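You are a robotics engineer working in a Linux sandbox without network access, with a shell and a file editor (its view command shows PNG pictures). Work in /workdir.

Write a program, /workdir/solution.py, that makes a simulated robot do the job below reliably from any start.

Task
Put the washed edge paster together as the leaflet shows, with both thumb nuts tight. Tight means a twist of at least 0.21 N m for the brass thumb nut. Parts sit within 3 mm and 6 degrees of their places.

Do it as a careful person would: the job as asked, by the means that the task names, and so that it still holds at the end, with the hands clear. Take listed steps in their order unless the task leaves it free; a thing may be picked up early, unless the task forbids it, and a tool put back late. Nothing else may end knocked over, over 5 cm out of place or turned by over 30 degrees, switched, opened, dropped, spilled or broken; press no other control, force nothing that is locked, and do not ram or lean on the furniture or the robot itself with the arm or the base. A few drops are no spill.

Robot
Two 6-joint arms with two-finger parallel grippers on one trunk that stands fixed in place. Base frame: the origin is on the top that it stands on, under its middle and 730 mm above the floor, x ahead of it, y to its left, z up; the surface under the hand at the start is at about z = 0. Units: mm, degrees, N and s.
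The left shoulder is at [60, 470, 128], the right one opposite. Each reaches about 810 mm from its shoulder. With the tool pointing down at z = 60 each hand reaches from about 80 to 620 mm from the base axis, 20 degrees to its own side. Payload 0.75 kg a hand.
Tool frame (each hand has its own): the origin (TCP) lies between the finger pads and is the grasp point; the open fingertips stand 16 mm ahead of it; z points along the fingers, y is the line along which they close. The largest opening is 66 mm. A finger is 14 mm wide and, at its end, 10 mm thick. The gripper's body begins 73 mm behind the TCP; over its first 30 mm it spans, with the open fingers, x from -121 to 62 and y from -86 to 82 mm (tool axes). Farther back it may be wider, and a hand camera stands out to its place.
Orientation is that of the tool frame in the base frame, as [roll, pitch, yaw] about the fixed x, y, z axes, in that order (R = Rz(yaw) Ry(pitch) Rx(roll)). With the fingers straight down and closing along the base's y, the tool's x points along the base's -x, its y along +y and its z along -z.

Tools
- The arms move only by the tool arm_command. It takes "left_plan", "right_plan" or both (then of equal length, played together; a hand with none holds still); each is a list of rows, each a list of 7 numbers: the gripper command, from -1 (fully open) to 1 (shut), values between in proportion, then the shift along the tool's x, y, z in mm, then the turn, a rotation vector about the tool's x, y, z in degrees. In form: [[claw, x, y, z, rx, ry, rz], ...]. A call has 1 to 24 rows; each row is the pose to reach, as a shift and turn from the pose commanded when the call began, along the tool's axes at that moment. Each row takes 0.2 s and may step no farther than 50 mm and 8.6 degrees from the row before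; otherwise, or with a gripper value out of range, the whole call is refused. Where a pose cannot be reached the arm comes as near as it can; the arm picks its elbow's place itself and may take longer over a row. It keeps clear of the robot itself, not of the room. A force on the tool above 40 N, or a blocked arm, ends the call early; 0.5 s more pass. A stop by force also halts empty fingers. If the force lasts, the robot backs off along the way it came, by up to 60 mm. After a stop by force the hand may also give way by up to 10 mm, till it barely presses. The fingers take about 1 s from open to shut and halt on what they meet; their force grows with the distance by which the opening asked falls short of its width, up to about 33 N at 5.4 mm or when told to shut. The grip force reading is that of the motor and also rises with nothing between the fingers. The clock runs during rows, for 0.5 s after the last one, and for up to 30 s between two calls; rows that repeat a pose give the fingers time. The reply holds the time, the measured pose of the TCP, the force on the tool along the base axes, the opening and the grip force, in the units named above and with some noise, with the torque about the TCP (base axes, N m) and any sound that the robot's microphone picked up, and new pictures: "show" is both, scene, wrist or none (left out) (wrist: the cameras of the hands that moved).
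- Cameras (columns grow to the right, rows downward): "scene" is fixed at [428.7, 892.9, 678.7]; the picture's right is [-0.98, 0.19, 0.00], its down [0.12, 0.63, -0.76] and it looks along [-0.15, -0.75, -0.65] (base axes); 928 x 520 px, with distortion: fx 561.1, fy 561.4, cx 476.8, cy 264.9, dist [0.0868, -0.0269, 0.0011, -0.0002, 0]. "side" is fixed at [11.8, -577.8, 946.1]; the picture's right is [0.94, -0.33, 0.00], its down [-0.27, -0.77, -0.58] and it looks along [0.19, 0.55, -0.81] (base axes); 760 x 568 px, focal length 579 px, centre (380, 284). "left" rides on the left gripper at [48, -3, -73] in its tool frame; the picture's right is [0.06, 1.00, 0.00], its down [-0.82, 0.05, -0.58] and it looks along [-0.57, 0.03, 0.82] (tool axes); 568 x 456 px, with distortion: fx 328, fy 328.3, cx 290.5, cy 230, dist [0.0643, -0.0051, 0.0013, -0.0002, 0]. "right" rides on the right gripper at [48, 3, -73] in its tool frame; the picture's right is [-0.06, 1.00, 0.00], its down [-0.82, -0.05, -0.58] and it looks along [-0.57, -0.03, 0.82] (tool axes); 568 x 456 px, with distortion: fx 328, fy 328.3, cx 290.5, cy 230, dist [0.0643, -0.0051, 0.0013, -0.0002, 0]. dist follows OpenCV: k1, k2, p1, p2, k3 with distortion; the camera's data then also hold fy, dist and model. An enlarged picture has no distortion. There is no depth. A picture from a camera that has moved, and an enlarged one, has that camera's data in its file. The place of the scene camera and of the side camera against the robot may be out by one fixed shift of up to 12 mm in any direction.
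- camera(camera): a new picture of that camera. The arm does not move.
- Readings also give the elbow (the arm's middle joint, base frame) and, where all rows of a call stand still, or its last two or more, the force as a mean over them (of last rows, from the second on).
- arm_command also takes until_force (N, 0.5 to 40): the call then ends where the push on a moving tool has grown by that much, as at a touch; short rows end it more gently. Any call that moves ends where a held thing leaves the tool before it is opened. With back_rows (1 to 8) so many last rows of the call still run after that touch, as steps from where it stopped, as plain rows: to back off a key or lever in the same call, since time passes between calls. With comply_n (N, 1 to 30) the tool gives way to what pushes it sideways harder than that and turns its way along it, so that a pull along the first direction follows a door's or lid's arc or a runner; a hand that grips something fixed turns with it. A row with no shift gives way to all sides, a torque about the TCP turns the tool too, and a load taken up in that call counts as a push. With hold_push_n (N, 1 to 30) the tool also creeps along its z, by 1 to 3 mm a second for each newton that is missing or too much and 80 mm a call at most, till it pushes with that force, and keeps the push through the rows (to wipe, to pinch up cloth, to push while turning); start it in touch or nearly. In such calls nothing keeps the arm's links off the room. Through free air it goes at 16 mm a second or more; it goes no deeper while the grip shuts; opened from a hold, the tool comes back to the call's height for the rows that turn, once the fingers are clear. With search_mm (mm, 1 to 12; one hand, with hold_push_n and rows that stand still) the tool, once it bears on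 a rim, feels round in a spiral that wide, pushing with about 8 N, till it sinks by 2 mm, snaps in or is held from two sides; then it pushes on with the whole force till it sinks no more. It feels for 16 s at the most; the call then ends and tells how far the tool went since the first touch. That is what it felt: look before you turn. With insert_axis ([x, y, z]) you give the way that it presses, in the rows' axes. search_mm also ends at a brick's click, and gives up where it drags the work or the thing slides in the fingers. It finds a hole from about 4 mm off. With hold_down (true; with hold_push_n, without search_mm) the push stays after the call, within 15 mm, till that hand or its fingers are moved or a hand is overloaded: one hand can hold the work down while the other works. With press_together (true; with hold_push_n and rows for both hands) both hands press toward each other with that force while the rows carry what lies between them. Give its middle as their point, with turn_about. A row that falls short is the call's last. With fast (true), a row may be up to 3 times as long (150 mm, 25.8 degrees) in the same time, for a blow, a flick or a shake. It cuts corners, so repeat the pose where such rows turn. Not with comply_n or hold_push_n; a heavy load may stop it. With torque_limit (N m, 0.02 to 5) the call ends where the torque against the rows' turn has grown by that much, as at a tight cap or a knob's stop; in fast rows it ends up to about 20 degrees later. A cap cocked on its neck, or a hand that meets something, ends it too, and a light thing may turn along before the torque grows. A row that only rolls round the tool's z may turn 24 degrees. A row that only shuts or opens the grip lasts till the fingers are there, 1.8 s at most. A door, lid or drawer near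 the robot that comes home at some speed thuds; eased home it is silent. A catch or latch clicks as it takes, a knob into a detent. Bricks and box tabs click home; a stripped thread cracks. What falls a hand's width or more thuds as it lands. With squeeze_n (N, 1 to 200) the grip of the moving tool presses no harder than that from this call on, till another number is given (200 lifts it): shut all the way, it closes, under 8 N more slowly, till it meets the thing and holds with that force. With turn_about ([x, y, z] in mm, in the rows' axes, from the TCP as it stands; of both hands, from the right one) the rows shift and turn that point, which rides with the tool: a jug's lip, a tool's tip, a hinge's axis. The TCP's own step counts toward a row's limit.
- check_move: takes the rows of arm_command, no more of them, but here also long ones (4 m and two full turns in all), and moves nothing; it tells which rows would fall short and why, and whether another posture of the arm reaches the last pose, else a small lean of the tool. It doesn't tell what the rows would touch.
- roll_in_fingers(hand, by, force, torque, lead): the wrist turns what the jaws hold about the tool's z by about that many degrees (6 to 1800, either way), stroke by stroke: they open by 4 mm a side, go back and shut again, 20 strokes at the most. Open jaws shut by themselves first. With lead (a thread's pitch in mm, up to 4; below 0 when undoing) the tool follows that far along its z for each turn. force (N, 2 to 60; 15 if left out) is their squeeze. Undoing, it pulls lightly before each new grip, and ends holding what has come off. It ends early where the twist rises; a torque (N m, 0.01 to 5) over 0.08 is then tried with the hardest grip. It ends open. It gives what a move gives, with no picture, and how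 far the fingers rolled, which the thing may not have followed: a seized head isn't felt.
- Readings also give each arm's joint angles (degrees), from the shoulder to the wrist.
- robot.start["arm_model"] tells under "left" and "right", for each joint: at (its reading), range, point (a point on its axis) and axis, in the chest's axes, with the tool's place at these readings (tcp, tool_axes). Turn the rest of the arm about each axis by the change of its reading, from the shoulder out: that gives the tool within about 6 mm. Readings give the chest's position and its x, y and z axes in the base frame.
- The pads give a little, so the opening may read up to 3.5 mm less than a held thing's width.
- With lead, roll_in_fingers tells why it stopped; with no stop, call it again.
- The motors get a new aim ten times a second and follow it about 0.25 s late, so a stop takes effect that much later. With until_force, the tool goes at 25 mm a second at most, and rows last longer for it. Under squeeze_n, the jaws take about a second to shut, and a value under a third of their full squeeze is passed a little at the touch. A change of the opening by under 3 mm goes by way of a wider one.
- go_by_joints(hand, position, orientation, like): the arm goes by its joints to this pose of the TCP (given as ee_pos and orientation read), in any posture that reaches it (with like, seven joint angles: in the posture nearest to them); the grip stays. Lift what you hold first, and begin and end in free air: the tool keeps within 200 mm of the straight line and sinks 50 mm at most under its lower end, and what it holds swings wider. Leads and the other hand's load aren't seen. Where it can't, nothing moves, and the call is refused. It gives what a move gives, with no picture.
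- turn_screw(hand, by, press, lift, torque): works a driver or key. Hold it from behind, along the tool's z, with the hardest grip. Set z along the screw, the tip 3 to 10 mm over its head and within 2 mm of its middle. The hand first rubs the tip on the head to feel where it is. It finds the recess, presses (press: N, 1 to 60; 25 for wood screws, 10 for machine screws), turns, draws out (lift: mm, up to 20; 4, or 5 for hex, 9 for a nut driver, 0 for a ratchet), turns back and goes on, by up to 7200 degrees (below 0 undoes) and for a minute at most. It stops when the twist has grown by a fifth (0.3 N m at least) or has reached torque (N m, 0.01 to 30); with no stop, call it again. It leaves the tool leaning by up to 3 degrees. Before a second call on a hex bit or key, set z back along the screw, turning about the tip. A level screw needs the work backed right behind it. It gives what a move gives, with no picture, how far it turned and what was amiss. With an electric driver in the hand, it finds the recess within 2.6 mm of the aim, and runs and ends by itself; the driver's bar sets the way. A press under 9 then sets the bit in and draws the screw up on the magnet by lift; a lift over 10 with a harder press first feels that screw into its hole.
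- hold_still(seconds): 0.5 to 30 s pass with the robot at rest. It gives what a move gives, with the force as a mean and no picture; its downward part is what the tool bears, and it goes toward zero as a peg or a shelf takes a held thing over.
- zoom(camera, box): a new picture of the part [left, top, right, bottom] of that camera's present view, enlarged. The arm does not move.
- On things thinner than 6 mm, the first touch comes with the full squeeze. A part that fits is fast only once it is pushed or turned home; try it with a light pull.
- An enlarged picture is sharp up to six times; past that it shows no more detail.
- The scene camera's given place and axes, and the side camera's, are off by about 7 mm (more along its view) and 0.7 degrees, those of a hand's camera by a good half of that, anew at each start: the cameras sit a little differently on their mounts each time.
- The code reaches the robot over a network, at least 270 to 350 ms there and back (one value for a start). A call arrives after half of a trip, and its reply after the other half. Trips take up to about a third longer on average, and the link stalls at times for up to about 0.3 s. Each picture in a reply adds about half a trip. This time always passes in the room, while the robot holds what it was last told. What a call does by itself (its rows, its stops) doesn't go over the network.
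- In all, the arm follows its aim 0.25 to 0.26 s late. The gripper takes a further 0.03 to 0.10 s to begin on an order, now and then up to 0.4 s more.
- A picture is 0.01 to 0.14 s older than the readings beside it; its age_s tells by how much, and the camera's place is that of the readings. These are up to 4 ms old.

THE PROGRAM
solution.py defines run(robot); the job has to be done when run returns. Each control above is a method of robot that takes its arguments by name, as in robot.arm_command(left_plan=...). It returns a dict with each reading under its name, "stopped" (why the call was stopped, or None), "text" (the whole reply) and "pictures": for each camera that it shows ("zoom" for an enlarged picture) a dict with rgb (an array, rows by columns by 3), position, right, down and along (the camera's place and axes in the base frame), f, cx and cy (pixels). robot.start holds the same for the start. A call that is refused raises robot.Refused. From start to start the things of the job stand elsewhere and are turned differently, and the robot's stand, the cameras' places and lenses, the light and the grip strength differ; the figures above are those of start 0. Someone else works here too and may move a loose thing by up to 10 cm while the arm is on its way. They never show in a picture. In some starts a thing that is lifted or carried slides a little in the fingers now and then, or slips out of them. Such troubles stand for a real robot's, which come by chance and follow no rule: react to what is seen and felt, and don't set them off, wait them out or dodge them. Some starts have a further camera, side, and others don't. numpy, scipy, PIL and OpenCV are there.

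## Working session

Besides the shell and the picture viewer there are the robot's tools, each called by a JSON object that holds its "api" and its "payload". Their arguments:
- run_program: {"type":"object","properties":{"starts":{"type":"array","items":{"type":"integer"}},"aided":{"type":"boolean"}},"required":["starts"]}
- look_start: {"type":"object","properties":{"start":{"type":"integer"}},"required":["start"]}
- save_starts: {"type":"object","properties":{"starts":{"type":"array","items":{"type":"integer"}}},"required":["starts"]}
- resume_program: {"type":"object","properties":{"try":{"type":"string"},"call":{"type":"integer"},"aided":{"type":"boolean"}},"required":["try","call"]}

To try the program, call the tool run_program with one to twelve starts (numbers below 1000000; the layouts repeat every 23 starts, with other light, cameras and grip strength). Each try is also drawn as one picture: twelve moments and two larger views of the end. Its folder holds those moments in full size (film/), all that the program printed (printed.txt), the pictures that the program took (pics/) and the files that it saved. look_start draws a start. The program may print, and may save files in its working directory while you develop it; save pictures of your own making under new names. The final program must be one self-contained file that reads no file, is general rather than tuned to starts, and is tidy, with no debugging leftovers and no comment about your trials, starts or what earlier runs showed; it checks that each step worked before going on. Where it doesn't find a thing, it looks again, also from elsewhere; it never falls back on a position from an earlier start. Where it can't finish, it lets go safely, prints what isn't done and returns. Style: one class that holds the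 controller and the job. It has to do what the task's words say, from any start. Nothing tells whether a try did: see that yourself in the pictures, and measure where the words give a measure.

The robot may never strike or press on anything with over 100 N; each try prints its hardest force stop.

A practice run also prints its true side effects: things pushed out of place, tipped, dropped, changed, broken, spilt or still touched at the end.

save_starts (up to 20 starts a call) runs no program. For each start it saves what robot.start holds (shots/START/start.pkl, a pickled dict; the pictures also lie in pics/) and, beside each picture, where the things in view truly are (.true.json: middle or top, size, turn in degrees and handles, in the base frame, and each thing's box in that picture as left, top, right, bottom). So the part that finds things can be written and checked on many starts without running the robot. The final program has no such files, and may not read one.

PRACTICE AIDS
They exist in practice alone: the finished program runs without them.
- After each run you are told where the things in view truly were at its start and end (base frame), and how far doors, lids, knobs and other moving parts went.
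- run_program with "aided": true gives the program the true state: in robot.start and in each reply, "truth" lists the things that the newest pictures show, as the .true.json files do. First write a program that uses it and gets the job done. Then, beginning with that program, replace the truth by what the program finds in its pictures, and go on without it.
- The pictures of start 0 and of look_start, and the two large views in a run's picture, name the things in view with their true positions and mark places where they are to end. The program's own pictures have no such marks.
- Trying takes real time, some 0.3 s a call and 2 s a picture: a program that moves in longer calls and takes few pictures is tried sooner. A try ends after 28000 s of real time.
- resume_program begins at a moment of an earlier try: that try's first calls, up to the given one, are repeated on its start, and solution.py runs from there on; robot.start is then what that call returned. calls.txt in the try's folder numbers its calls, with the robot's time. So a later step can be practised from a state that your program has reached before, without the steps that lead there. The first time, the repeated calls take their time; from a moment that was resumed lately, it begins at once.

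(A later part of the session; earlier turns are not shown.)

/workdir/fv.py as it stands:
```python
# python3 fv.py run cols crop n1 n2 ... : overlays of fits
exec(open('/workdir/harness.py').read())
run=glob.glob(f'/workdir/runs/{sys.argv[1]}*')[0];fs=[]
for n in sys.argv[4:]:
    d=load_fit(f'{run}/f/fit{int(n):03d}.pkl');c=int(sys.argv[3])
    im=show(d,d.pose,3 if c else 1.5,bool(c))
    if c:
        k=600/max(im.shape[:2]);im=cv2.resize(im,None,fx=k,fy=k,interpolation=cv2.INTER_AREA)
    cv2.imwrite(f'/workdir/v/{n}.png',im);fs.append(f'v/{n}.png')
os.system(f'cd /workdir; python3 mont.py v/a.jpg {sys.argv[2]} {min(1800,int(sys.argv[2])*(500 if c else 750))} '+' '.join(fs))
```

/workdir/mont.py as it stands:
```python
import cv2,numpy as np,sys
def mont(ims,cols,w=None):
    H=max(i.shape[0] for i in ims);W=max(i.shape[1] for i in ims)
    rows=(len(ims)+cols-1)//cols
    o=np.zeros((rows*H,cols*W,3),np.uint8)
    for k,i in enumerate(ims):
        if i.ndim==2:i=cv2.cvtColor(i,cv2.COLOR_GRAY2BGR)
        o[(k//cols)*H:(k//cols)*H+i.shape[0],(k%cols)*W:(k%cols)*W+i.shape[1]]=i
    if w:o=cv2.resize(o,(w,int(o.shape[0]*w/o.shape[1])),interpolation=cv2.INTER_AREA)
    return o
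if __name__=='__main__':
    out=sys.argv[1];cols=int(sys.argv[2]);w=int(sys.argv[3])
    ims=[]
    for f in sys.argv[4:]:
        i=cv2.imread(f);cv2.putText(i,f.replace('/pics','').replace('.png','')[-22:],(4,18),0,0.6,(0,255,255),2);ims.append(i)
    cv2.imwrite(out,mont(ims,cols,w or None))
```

```bash
cd /workdir; grep -h "seated" runs/031_start*/log.txt | sed 's/.*\]  seated//' | sort | cut -c1-90; grep -n "Trouble\|^==.*feed\|feed table:" runs/031_start51/log.txt | cut -c1-140 | head -60
```

```text
 blue bearing: 0.70 of 400 [-0.4 -0.4  0.6  0.  -0.5  0.2]
 blue bearing: 0.77 of 400 [ 0.4 -0.4  1.8 -0.   0.1  0.1]
 blue bearing: 0.79 of 400 [ 0.3 -0.1 -0.4 -0.1  0.4 -0. ]
 blue bearing: 0.79 of 400 [-0.2 -0.2  0.8 -0.3  0.6  0.1]
 blue bearing: 0.84 of 400 [ 0.6  0.1  0.  -0.2  0.3  0.1]
 blue bearing: 0.87 of 400 [ 0.6 -0.4  0.4 -0.5 -0.   0.3]
 brass bearing: 0.63 of 400 [-0.2 -0.3 -0.5  0.4 -0.7  0.3]
 brass bearing: 0.67 of 400 [-0.5  0.4  0.2  0.2 -0.2  0. ]
 brass bearing: 0.68 of 390 [-0.4  0.   0.2 -0.7 -0.3  0.8]
 brass bearing: 0.70 of 400 [-0.7 -0.3 -1.4  0.7 -0.  -0.5]
 brass bearing: 0.72 of 386 [-0.4  0.2 -0.9 -0.3 -0.  -0.6]
 brass bearing: 0.75 of 360 [ 0.2  0.1 -0.3 -0.2 -0.1  0. ]
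 feed table: 0.80 of 400 [-0.7  0.1  0.6  0.8 -0.2  0.1]
 feed table: 0.85 of 400 [0.7 0.6 1.1 0.3 0.  0.1]
 feed table: 0.88 of 400 [ 0.6 -0.5  1.   0.2 -0.   0.1]
 keeper plate: 0.85 of 298 [ 0.1 -1.1 -0.9  0.3 -0.1 -0.2]
 keeper plate: 0.90 of 309 [-0.1  0.6 -1.6  0.7 -0.3  0.1]
 keeper plate: 0.90 of 334 [ 0.5 -0.3 -1.   0.7 -0.4 -0.4]
 keeper plate: 0.91 of 294 [-0.5 -0.2 -2.5  1.2 -0.4 -0.3]
 keeper plate: 0.93 of 353 [ 0.3 -0.7  0.4 -0.1  0.3 -0.4]
 keeper plate: 0.94 of 277 [ 0.3 -1.4  1.  -1.1 -0.5 -0.3]
 keeper plate: 0.94 of 304 [ 0.9 -1.  -0.3  0.   0.1 -0.1]
 rubber roller: 0.81 of 400 [0.7 0.2 1.  0.5 0.2 0. ]
 rubber roller: 0.83 of 341 [-0.6 -0.5 -1.7  0.8 -0.9  0.1]
 rubber roller: 0.86 of 394 [-0.5  0.2 -1.7 -0.6  1.2  0.1]
 rubber roller: 0.88 of 298 [-1.3 -0.7 -1.9  0.4 -0.7  0.4]
 steel roller: 0.83 of 400 [ 0.6  0.1 -2.  -0.7  0.6  0.1]
 steel roller: 0.87 of 400 [ 0.2 -0.6  1.1 -0.5 -0.1 -0.1]
 steel roller: 0.88 of 400 [-0.3  0.3  2.  -0.6 -0.6 -0. ]
 thumb nut: 0.62 of 311 [-0.2 -0.1 -0.8  0.2  0.  -0. ]
 thumb nut: 0.63 of 318 [ 0.1 -0.4 -1.3  0.3 -0.  -0. ]
 thumb nut: 0.68 of 325 [ 0.1  0.1 -0.5  0.3 -0.1 -0. ]
 thumb nut: 0.69 of 318 [-0.1 -0.8 -1.2  0.4 -0.6  0.2]
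 thumb nut: 0.69 of 318 [-0.3 -0.1 -0.3  0.5  0.3 -0.1]
 thumb nut: 0.71 of 325 [-0.4  1.1 -0.4  1.5  0.9  0.3]
 thumb nut: 0.72 of 318 [-0.2  0.4  0.1  0.1 -0.3  0. ]
 thumb nut: 0.73 of 318 [-0.  -0.2 -0.9  0.2 -0.3  0. ]
 thumb nut: 0.74 of 318 [-0.3 -0.2 -0.9 -0.2  0.3  0. ]
 thumb nut: 0.78 of 216 [-0.1  0.1  1.2  0.2  0.   0.2]
 thumb nut: 0.80 of 216 [-0.3 -0.3  0.8  0.1  0.3  0.2]
 thumb nut: 0.80 of 325 [ 0.1 -0.9 -0.  -1.1 -0.5 -0.2]
 trough: 0.96 of 247 [-1.4  0.7  3.5  0.1  0.5 -0.1]
 trough: 0.97 of 251 [-0.7  0.1  3.6 -0.1  0.4 -0.5]
 trough: 0.97 of 252 [-1.   0.6  3.3  0.1  0.4 -0.2]
 trough: 0.97 of 252 [-1.1  0.8  3.2  0.1  0.8  0.1]
 trough: 0.97 of 252 [-1.2  0.6  3.1 -0.1  0.8 -0.1]
 trough: 0.97 of 252 [-1.2  0.6  3.4 -0.1  0.7 -0.1]
 trough: 0.97 of 252 [-1.2  0.7  3.4  0.1  0.8 -0. ]
 trough: 0.97 of 252 [-1.2 -0.3  3.5  0.1  0.7  0.2]
 trough: 0.97 of 252 [-1.3  0.7  3.4  0.1  0.9  0. ]
 trough: 0.98 of 251 [-1.2  0.3  3.5  0.1  0.6 -0.2]
 trough: 0.98 of 252 [-1.   0.5  3.5  0.2  0.6 -0.6]
 trough: 0.98 of 252 [-1.1  0.7  3.3  0.   0.7  0.1]
 trough: 0.98 of 252 [-1.1  0.7  3.4 -0.2  0.7  0. ]
 trough: 0.98 of 252 [-1.2  0.6  3.5  0.   0.7 -0.2]
 trough: 0.98 of 252 [-1.2  0.7  3.4  0.1  0.7 -0.3]
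 trough: 0.99 of 290 [-0.3 -0.7  1.8  0.  -0.5  0.1]
 trough: 1.00 of 223 [-0.7  0.1  1.8  0.  -0.3 -0.1]
 trough: 1.00 of 228 [-0.6 -0.1  1.9  0.1  0.1 -0.2]
 trough: 1.00 of 231 [-1.2 -0.6  2.   0.3  0.2 -0. ]
 wiper: 0.81 of 364 [ 0.2  0.7  1.5  0.7 -0.5 -0.3]
 wiper: 0.83 of 301 [-0.6  0.6  2.1  0.5  0.2  0.2]
 wiper: 0.85 of 364 [-0.1  0.6  1.1  0.4  0.4  0.2]
20:  feed table: 0.22@[503. 241.  14.] 0.19@[526. 252.  78.] 0.16@[496. 245.  27.]
33:  feed table: 0.36@[499. 249.  15.] 0.32@[529. 234.  73.] 0.22@[535. 234.  73.]
34:  feed table: 0.36@[500. 248.  15.] 0.34@[528. 233.  73.] 0.23@[540. 232.  73.]
425:== call 610 t=1233.8 feed table
426:  feed table:
427:  feed table: 0.21@[ 587. -166.   15.] 0.15@[ 554. -198.   73.] 0.06@[ 547. -203.   73.]
428:  feed table: 0.47@[502. 245.  15.] 0.35@[493. 269.  -0.] 0.32@[524. 246.  73.]
429:feed table: left hand, cost 8.6, to the table
430:[221]  feed table: 0.36 of 371 [ 1.3  1.1  1.5 -0.1  0.  -0.2]
431:Trouble: the feed table is not where it was.
432:== call 656 t=1353.2 feed table
433:  feed table: 0.28@[502. 245.  15.] 0.23@[564. 279.  73.] 0.16@[599. 263.  27.]
434:  feed table: 0.36@[503. 244.  15.] 0.32@[ 536. -228.   73.] 0.25@[564. 280.  73.]
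435:  feed table: 0.36@[503. 244.  15.] 0.25@[564. 280.  73.] 0.24@[501. 240.  54.]
436:  feed table: 0.21@[560. 280.  73.] 0.20@[502. 245.  55.] 0.17@[530. 251.   0.]
437:Trouble: the feed table was not found.
438:== call 733 t=1518.5 feed table
439:  feed table: 0.38@[531. 252.  78.] 0.36@[ 543. -203.   53.] 0.22@[ 569. -220.   53.]
440:  feed table: 0.36@[ 543. -203.   53.] 0.22@[ 569. -220.   53.] 0.21@[ 535. -252.   78.]
441:  feed table: 0.20@[592. 258.  15.] 0.17@[534. 249.  73.] 0.17@[538. 253.  78.]
442:  feed table: 0.20@[592. 258.  15.] 0.17@[534. 249.  73.] 0.17@[538. 253.  78.]
443:Trouble: the feed table was not found.
444:== call 809 t=1705.2 feed table
445:  feed table: 0.42@[536. 249.  78.] 0.34@[ 537. -226.   78.] 0.31@[569. 278.  53.]
446:  feed table: 0.42@[536. 249.  78.] 0.34@[ 537. -226.   78.] 0.31@[569. 278.  53.]
447:  feed table: 0.47@[492. 271.  -0.] 0.42@[536. 249.  78.] 0.35@[592. 255.  14.]
448:feed table: left hand, cost 1.1, to the frame
449:[222]  feed table: 0.25 of 387 [-0.7  2.4  0.  -0.   0.1  2.8]
450:Trouble: the feed table is not where it was.
451:== call 864 t=1870.1 feed table
452:  feed table: 0.27@[566. 275.  73.] 0.26@[566. 274.  73.] 0.15@[469. 257.  53.]
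453:  feed table: 0.40@[504. 244.  15.] 0.39@[508. 234.  54.] 0.32@[537. 236.  73.]
454:  feed table: 0.40@[504. 244.  15.] 0.39@[508. 234.  54.] 0.32@[537. 236.  73.]
455:  feed table: 0.25@[560. 279.  73.] 0.17@[532. 252.  -0.] 0.12@[588. 280.  15.]
456:Trouble: the feed table was not found.
457:== call 941 t=2039.4 feed table
458:  feed table: 0.27@[569. 279.  53.] 0.26@[ 530. -254.   53.] 0.24@[568. 282.  53.]
459:  feed table: 0.41@[536. 249.  78.] 0.23@[570. 278.  53.] 0.22@[ 535. -237.   78.]
460:  feed table: 0.41@[536. 249.  78.] 0.40@[492. 270.   1.] 0.36@[495. 244.  55.]
461:  feed table: 0.41@[536. 249.  78.] 0.39@[492. 269.   1.] 0.36@[495. 244.  55.]
462:Trouble: the feed table was not found.
463:== call 1019 t=2246.7 feed table
464:  feed table: 0.42@[537. 249.  78.] 0.32@[538. 249.  -0.] 0.27@[569. 279.  53.]
465:  feed table: 0.38@[538. 248.  78.] 0.32@[538. 249.  -0.] 0.27@[569. 279.  53.]
466:  feed table: 0.38@[538. 248.  78.] 0.36@[495. 244.  55.] 0.35@[593. 255.  14.]
467:  feed table: 0.38@[538. 248.  78.] 0.36@[495. 244.  55.] 0.32@[538. 249.  -0.]
468:Trouble: the feed table was not found.
469:== call 1096 t=2449.6 feed table
470:  feed table: 0.27@[566. 274.  73.] 0.27@[566. 273.  73.] 0.17@[469. 257.  53.]
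471:  feed table: 0.39@[509. 234.  55.] 0.33@[501. 248.  14.] 0.31@[537. 235.  73.]
472:  feed table: 0.39@[509. 234.  55.] 0.33@[501. 248.  14.] 0.31@[537. 235.  73.]
473:  feed table: 0.34@[500. 249.  15.] 0.23@[562. 280.  73.] 0.21@[529. 250.  78.]
474:Trouble: the feed table was not found.
475:== call 1171 t=2640.8 feed table
476:  feed table: 0.33@[538. 249.   0.] 0.24@[568. 282.  53.] 0.20@[569. 282.  53.]
477:  feed table: 0.41@[536. 249.  78.] 0.33@[538. 249.   0.] 0.20@[569. 282.  53.]
478:  feed table: 0.41@[536. 249.  78.] 0.36@[495. 244.  55.] 0.34@[592. 256.  14.]
479:  feed table: 0.36@[495. 244.  55.] 0.34@[592. 256.  14.] 0.33@[538. 249.   0.]
480:Trouble: the feed table was not found.
481:== call 1249 t=2862.0 feed table
```

```bash
cd /workdir; sed -n 16,36p runs/031_start51/log.txt | cut -c1-120; grep -n "seated trough" runs/031_start57/log.txt | head -1;  grep -n "trough" runs/031_start57/log.txt | head -8; python3 fv.py 031_start51 2 0 221 222; cp v/a.jpg v/b.jpg;  python3 fv.py 031_start57 3 1 15 17 29
```

```text
[14]right calibration: 0.76 [ 0.8 -0.2 -0.7 -0.2 -0.1 -0. ]
right errors 4.1 [312.36 -65.97] -90.59920696709614
  leaflet: 0.82@[595.  47.   1.]
  cradle: 0.59@[ 371. -394.    0.]
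  feed table: 0.22@[503. 241.  14.] 0.19@[526. 252.  78.] 0.16@[496. 245.  27.]
  wiper: 0.87@[ 111. -140.    0.] 0.16@[563. 582.  -0.] 0.10@[ 332. -490.    0.]
  steel roller: 0.74@[ 336. -389.   34.] 0.31@[532. 689.  16.] 0.10@[463. 667.  16.]
  blue bearing: 0.83@[450. -33.   0.] 0.67@[103. 343.   0.]
  blue bearing: 0.67@[103. 343.   0.]
  thumb nut: 0.88@[ 329. -248.   -1.] 0.74@[ 204. -427.    1.] 0.72@[ 333. -254.    5.]
  thumb nut: 0.74@[ 204. -427.    1.] 0.62@[ 200. -432.    6.] 0.49@[ 198. -436.   13.]
  brass bearing: 0.75@[299.  90.  -0.] 0.63@[332. 154.   0.]
  brass bearing: 0.63@[332. 154.   0.]
  trough: 0.85@[153. 170.   1.] 0.37@[552. 626.   0.] 0.35@[ 201. -282.   -1.]
  rubber roller: 0.65@[ 526. -500.   15.] 0.50@[600. 563.   9.] 0.42@[637. 566.  10.]
  keeper plate: 0.87@[ 217. -280.   -1.] 0.78@[ 493. -416.    1.] 0.53@[520. 584.  -0.]
  keeper plate: 0.78@[ 493. -416.    1.] 0.53@[520. 584.  -0.] 0.42@[660. 560.  -0.]
  feed table: 0.36@[499. 249.  15.] 0.32@[529. 234.  73.] 0.22@[535. 234.  73.]
  feed table: 0.36@[500. 248.  15.] 0.34@[528. 233.  73.] 0.23@[540. 232.  73.]
== call 101 t=264.6 trough
trough: left hand, cost 1.1, to the frame
56:[28][29]  seated trough: 0.96 of 247 [-1.4  0.7  3.5  0.1  0.5 -0.1]
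29:  trough: 0.81@[221. 166.   1.] 0.34@[ 124. -248.   -0.] 0.23@[ 365. -183.    0.]
33:== call 55 t=132.9 trough
34:trough: left hand, cost 0.4, to the frame
35:[15]  trough: 0.99 of 229 [-3.8 -0.3  0.1 -0.   0.4  0.2]
39:[16][17]  held trough: 0.91 of 291 [-0.9 -0.   0.2  0.1  0.  -0.2] 53.9
41:[18][19]  held trough: 0.94 of 290 [-0.1  0.  -0.2 -0.   0.1  0. ] 53.9
45:[22][23]  held trough: 0.95 of 291 [ 0.1 -0.  -0.1 -0.2 -0.1 -0.1] 53.9
54:== call 81 t=213.9 trough
```

View /workdir/v/b.jpg

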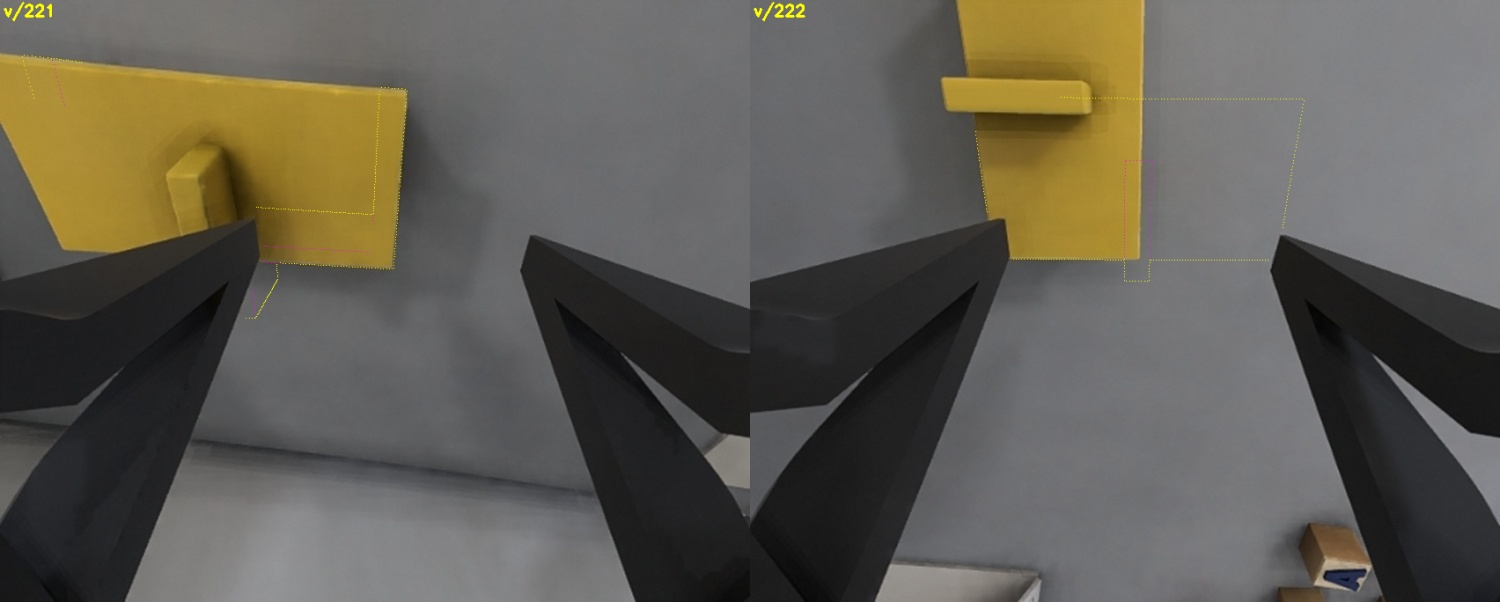

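View /workdir/v/a.jpg

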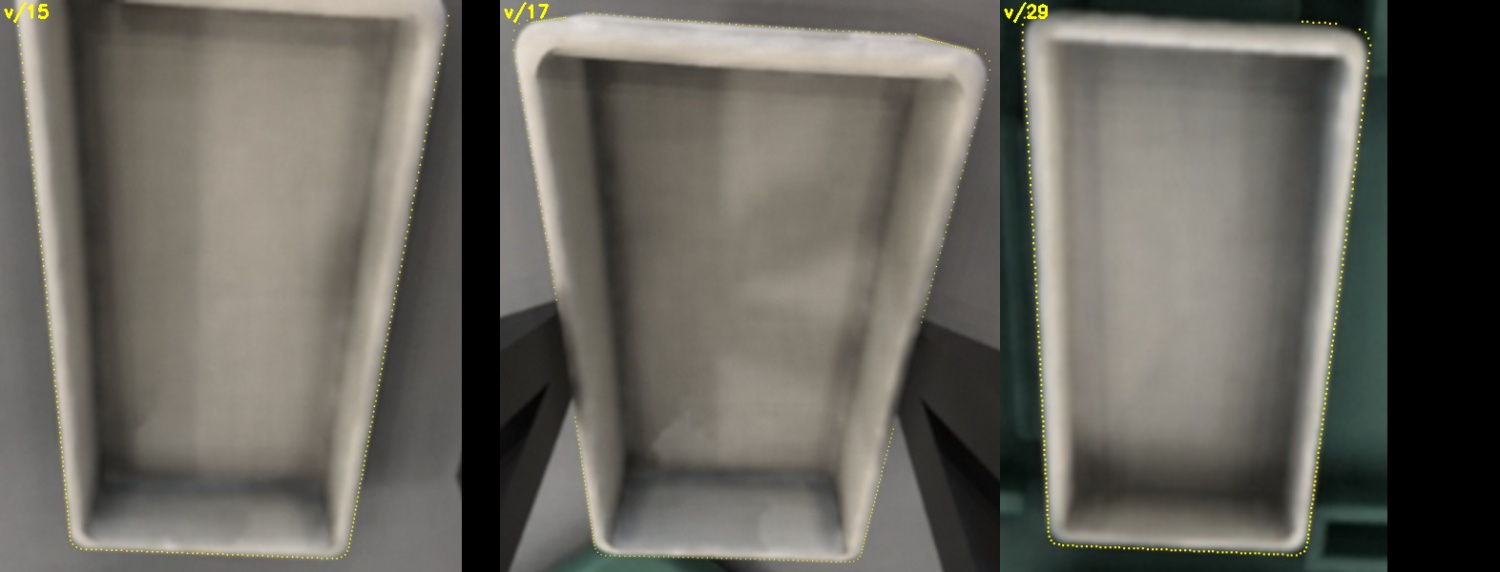

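```bash
cd /workdir; ls; wc -l src/*; cat harness.py; cat ed.py; cat dev.py
```

```text
__pycache__
dev.py
dims.py
e1.py
ed.py
ex.py
fv.py
harness.py
lay.py
lay.txt
mont.py
o1.txt
o2.txt
old
pics
pk.py
runs
shots
solution.py
src
start0
sv.py
t1.py
t10.py
t11.py
t12.py
t13.py
t14.py
t15.py
t16.py
t17.py
t18.py
t19.py
t2.py
t20.py
t21.py
t22.py
t23.py
t24.py
t25.py
t3.py
t30.py
t4.py
t5.py
t6.py
t7.py
t8.py
t9.py
v
   178 src/a_geom.py
   261 src/b_view.py
   242 src/c_models.py
   170 src/d_arm.py
   299 src/e_plan.py
   144 src/f_find.py
   763 src/g_job.py
  2057 total
exec(open('/workdir/t13.py').read().split("if __name__")[0])
import traceback,io,contextlib,builtins
KINDS={k.name:k for k in NAMES.values()}
def said(r): return ' '.join(l for l in r['text'].split('\n') if not l.startswith(('t:','left_','right_','chest','left joints','right joints')))
class Wrap:
    def __init__(s,robot,n=0): s.r=robot;s.start=robot.start;s.Refused=robot.Refused;s.n=n;s.t=0;s.last=None;s.log=open('replies.txt','w');s.truth={}
    def __getattr__(s,name):
        def call(**k):
            r=getattr(s.r,name)(**k);s.n+=1;s.last=r
            h='left' if ('left_plan' in k or k.get('hand')=='left') else 'right'
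            if 't' in r:
                s.t=r['t'];s.log.write(f"{s.n} {name} t={r['t']} {h} pos={r[h+'_ee_pos']} F={r[h+'_wrist_force']} op={r[h+'_opening']} gf={r[h+'_grasp_force']} stop={r['stopped']} "+said(r)+'\n');s.log.flush()
                if said(r).strip(): print('   SAID',s.n,said(r))
            if r.get('truth'): s.log.write(f"{s.n} truth "+json.dumps([{k:v for k,v in t.items() if k not in('box','size')} for t in r['truth']])+'\n')
            return r
        return call
_fit=fit_shape;_count=[0]
def fit_shape(views,shape,guess,spread,*a,**k):
    f=_fit(views,shape,guess,spread,*a,**k)
    if not QUIET[0] and len(views)==1:
        v,cam,scr=views[0];_count[0]+=1;print(f'[{_count[0]}]',end='')
        if not hasattr(v,'file'):
            v.file=f'img{_count[0]:03d}.jpg';cv2.imwrite('f/'+v.file,np.ascontiguousarray(v.rgb[:,:,::-1]),[1,97])
        pickle.dump((dict(file=v.file,focal=v.focal,centre=v.centre,dist=v.dist,size=v.size,white=v.white),cam,[(name_of(s),p,m) for s,p,m in scr],name_of(shape),guess,spread,f.pose),open(f'f/fit{_count[0]:03d}.pkl','wb'))
    return f
QUIET=[False]
FIXED={'tips':OPEN_TIPS,'mast':MAST,'pedestal':PEDESTAL,**{n:k.shape for n,k in KINDS.items()}}
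def name_of(shape):
    for n,s in FIXED.items():
        if s is shape:return n
    return round(2*shape.solids[1].corners[0,1])
def shape_named(n): return FIXED[n] if n in FIXED else finger_shape(n)
class Saver(pickle.Pickler):
    def persistent_id(s,o):
        if isinstance(o,Record):
            for n,k in KINDS.items():
                if k is o:return n
        for n,k in FIXED.items():
            if k is o:return 'shape '+n
class Loader(pickle.Unpickler):
    def persistent_load(s,n): return FIXED[n[6:]] if n.startswith('shape ') else KINDS[n]
def save_state(job,tag):
    for a in job.arms: a.lens=Record(**{k:v for k,v in vars(a.lens).items() if k in('focal','centre','dist','size')})
    Saver(open(f'f/state{job.robot.n}.pkl','wb')).dump(({k:v for k,v in vars(job).items() if k not in('robot','troubles')},job.robot.n))
    print(f'== call {job.robot.n} t={job.robot.t} {tag}',flush=True)
def load_state(robot,f):
    d,n=Loader(open(f,'rb')).load();job=EdgePasterJob.__new__(EdgePasterJob);vars(job).update(d)
    if robot: job.robot=Wrap(robot,n);job.troubles=(RuntimeError,robot.Refused)
    return job
def load_fit(f):
    d,cam,scr,name,guess,spread,pose=pickle.load(open(f,'rb'));rgb=cv2.imread(os.path.dirname(f)+'/'+d['file'])[:,:,::-1].copy()
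    v=make_view(dict(rgb=rgb,right=X,down=Y,along=Z,position=np.zeros(3),f=d['focal'][0],fy=d['focal'][1],cx=d['centre'][0]+.5,cy=d['centre'][1]+.5,dist=d['dist']),d['white'])
    return Record(view=v,cam=cam,screens=[(shape_named(n),p,m) for n,p,m in scr],shape=shape_named(name),name=name,guess=guess,spread=spread,pose=pose)
def show(d,pose,scale=2,crop=True):
    b=inv(d.cam);return overlay(d.view,[(d.shape,b@pose,[(s,b@p,m) for s,p,m in d.screens])],scale,crop)
def refit(d,**k): return _fit([(d.view,d.cam,d.screens)],d.shape,d.guess,d.spread,**k)
def side_by_side(ims,f='v/a.jpg',h=None):
    h=h or max(i.shape[0] for i in ims);cv2.imwrite(f,np.hstack([cv2.resize(i,None,fx=h/i.shape[0],fy=h/i.shape[0])[:h] for i in ims]),[1,90])
_follow=EdgePasterJob.follow;JLOG=[]
def _logged(self,arm,path,*a,**k):
    before=(arm.reading.copy(),arm.aim.copy(),arm.leaning.copy());_follow(self,arm,path,*a,**k)
    JLOG.append((arm.hand,*before,arm.intent.copy(),arm.reading.copy(),arm.aim.copy(),arm.leaning.copy(),None if not arm.load else arm.load.kind.name))
EdgePasterJob.follow=_logged
_advance=EdgePasterJob.advance
def _adv(self,kind,*a):
    save_state(self,kind.name);return _advance(self,kind,*a)
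EdgePasterJob.advance=_adv
def drive(robot,state=None,body=None):
    os.makedirs('f',exist_ok=True);t0=time.time();c0=time.process_time()
    open('f/src.py','w').write(''.join(open(f).read() for f in sorted(glob.glob('/workdir/src/*.py'))))
    with open('log.txt','w',buffering=1) as log,contextlib.redirect_stdout(log):
        try:
            if state:
                job=load_state(robot,state);job.survey=lambda:True
                _s=save_state
                globals()['save_state']=lambda job,tag:(vars(job).pop('survey',None),_s(job,tag))
            else: job=EdgePasterJob(Wrap(robot))
            body(job) if body else job.run()
        except Exception: traceback.print_exc(file=log)
    pickle.dump(JLOG,open('f/jlog.pkl','wb'))
    lines=open('log.txt').read().split('\n')
    print('\n'.join([l[:150] for l in lines if l.startswith(('Trouble','The '))][:8]+[l for l in lines[-4:] if l and not l.startswith(('Trouble','The ',' ','[','=='))]),f'\nreal {time.time()-t0:.0f} cpu {time.process_time()-c0:.0f} calls {job.robot.n}')
def load_shots(run,job,first=0,last=9999,opening=66):
    out=[]
    for f in sorted(glob.glob(f'/workdir/runs/{run}*/pics/*.png'),key=lambda f:int(os.path.basename(f).split('_')[0])):
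        n,h=os.path.basename(f)[:-4].split('_')[:2]
        if h in('left','right') and first<=int(n)<=last and int(n)>0:
            arm=job.arms[h=='right'];view=make_view(load_pic(f))
            out.append(place_shot(Record(view=view,arm=arm,joints=solve_joints(arm.drawn_shoulder,view.pose@inv(arm.drawn_mount)),opening=opening,n=int(n))))
    return out
def sheet(shots,items,cols=4,width=1900,f='v/a.jpg'):
    fs=[]
    for s in shots:
        b=inv(s.camera);cv2.imwrite(f'/workdir/v/{s.n}.png',overlay(s.view,[(sh,b@p,[]) for sh,p in items],1.0,False));fs.append(f'v/{s.n}.png')
    os.system(f'cd /workdir; python3 mont.py {f} {cols} {width} '+' '.join(fs))
def edit(f,*pairs):
    s=open('/workdir/src/'+f).read()
    for a,b in pairs:
        assert s.count(a)==1,(f,a,s.count(a))
        s=s.replace(a,b)
    open('/workdir/src/'+f,'w').write(s)
def cut(f,a,b,new):
    s=open('/workdir/src/'+f).read();i=s.index(a);j=s.index(b,i) if b else len(s)
    open('/workdir/src/'+f,'w').write(s[:i]+new+s[j:])
import pickle,json,glob,sys,os,time
for _f in sorted(glob.glob('/workdir/src/*.py')):
    exec(compile(open(_f).read(),_f,'exec'))
sys.path.insert(0,"/workdir")
from mont import mont
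np.set_printoptions(precision=2,suppress=True,linewidth=160)
def load_pic(f):
    if f.endswith('.pkl'): return pickle.load(open(f,'rb'))
    p=json.load(open(f[:-4]+'.json')); p['rgb']=cv2.imread(f)[:,:,::-1].copy(); return p
def overlay(view,items,scale=2,crop=True,img=None):
    im=cv2.resize(np.ascontiguousarray(view.rgb[:,:,::-1]),None,fx=scale,fy=scale,interpolation=cv2.INTER_CUBIC) if img is None else img
    allp=[]
    for shape,pose,screens in items:
        e=visible_edges(view,shape,pose,screens,5000)
        for p,o in zip(e.pixel,e.outer):
            q=((p+0.5)*scale-0.5).round().astype(int)
            im[max(q[1],0):q[1]+1+(scale>1.5),max(q[0],0):q[0]+1+(scale>1.5)]=(0,255,255) if o else (255,0,255)
        allp.append(e.pixel)
    if crop and sum(map(len,allp)):
        p=np.vstack(allp)*scale; lo=np.maximum(p.min(0)-20,0).astype(int);hi=(p.max(0)+20).astype(int)
        im=im[lo[1]:hi[1],lo[0]:hi[0]]
    return im
def cam_spread(pose_in_cam,mm=(4,4,4),deg=(2,2,2),pivot=(0,0,0)):
    # spread of the shape (own axes) due to camera uncertainty
    out=[]
    for k,s in enumerate(list(mm)+list(deg)):
        d=np.zeros(6);d[k]=0.01
        out.append(to_step(inv(pose_in_cam)@shift(*pivot)@from_step(d)@inv(shift(*pivot))@pose_in_cam)*100*s)
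    return np.array(out).T
SH={'left':np.array([60,470,128.]),'right':np.array([60,-470,128.])}
def links(hand,q):
    T=shift(*SH[hand]);out=[]
    for pre,ax,a in zip([(0,0,0),(0,0,0),(59.55,0,300),(0,0,300),(0,0,0),(0,0,0)],[Z,Y,Y,Z,Y,Z],q):
        T=T@shift(*pre)@turn(ax,a);out.append(T)
    return out
def FK(hand,q): return links(hand,q)[-1]@shift(0,0,199.7)
def IK(hand,T):
    w=T[:3,3]-199.7*T[:3,2]-SH[hand];r=np.hypot(w[0],w[1]);d=np.linalg.norm(w);L1=np.hypot(59.55,300);L2=300;o=np.arctan2(59.55,300)
    if d>L1+L2: return None
    e=np.arccos((d*d-L1*L1-L2*L2)/(2*L1*L2));a=np.arctan2(r,w[2])-np.arctan2(L2*np.sin(e),L1+L2*np.cos(e))
    q1,q2,q3=np.degrees([np.arctan2(w[1],w[0]),a-o,e+o])
    R=(turn(Z,q1)@turn(Y,q2+q3))[:3,:3].T@T[:3,:3]
    return np.array([q1,q2,q3,*np.degrees([np.arctan2(R[1,2],R[0,2]),np.arccos(R[2,2]),np.arctan2(R[2,1],-R[2,0])])])
def read_pose(r,hand):
    T=np.eye(4);T[:3,:3]=Rotation.from_euler('xyz',r[hand+'_orientation'],degrees=True).as_matrix();T[:3,3]=r[hand+'_ee_pos'];return T
def go(robot,hand,T):
    return robot.go_by_joints(hand=hand,position=[float(x) for x in T[:3,3]],orientation=[float(x) for x in Rotation.from_matrix(T[:3,:3]).as_euler('xyz',degrees=True)])
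def rows_to(A,B,g,n=1,hold=0):
    s=to_step(inv(A)@B);n=max(n,int(np.ceil(max(np.linalg.norm(s[:3])/48,np.linalg.norm(s[3:])/8.4))))
    return [[g]+[float(x) for x in s*(k+1)/n] for k in range(n)]+[[g]+[float(x) for x in s]]*hold
def slim(r): return {k:v for k,v in r.items() if k!='pictures'}
def jmove(robot,hand,q0,q1,g,**kw):
    n=2
    while True:
        P=[FK(hand,q0+(q1-q0)*k/n) for k in range(n+1)]
        st=np.array([to_step(inv(a)@b) for a,b in zip(P,P[1:])])
        if np.linalg.norm(st[:,:3],axis=1).max()<45 and np.linalg.norm(st[:,3:],axis=1).max()<8: break
        n+=1
    for i in range(0,n,16):
        r=robot.arm_command(**{hand+'_plan':[[g]+[float(x) for x in to_step(inv(P[i])@p)] for p in P[i+1:i+17]]},**kw)
    return r
```

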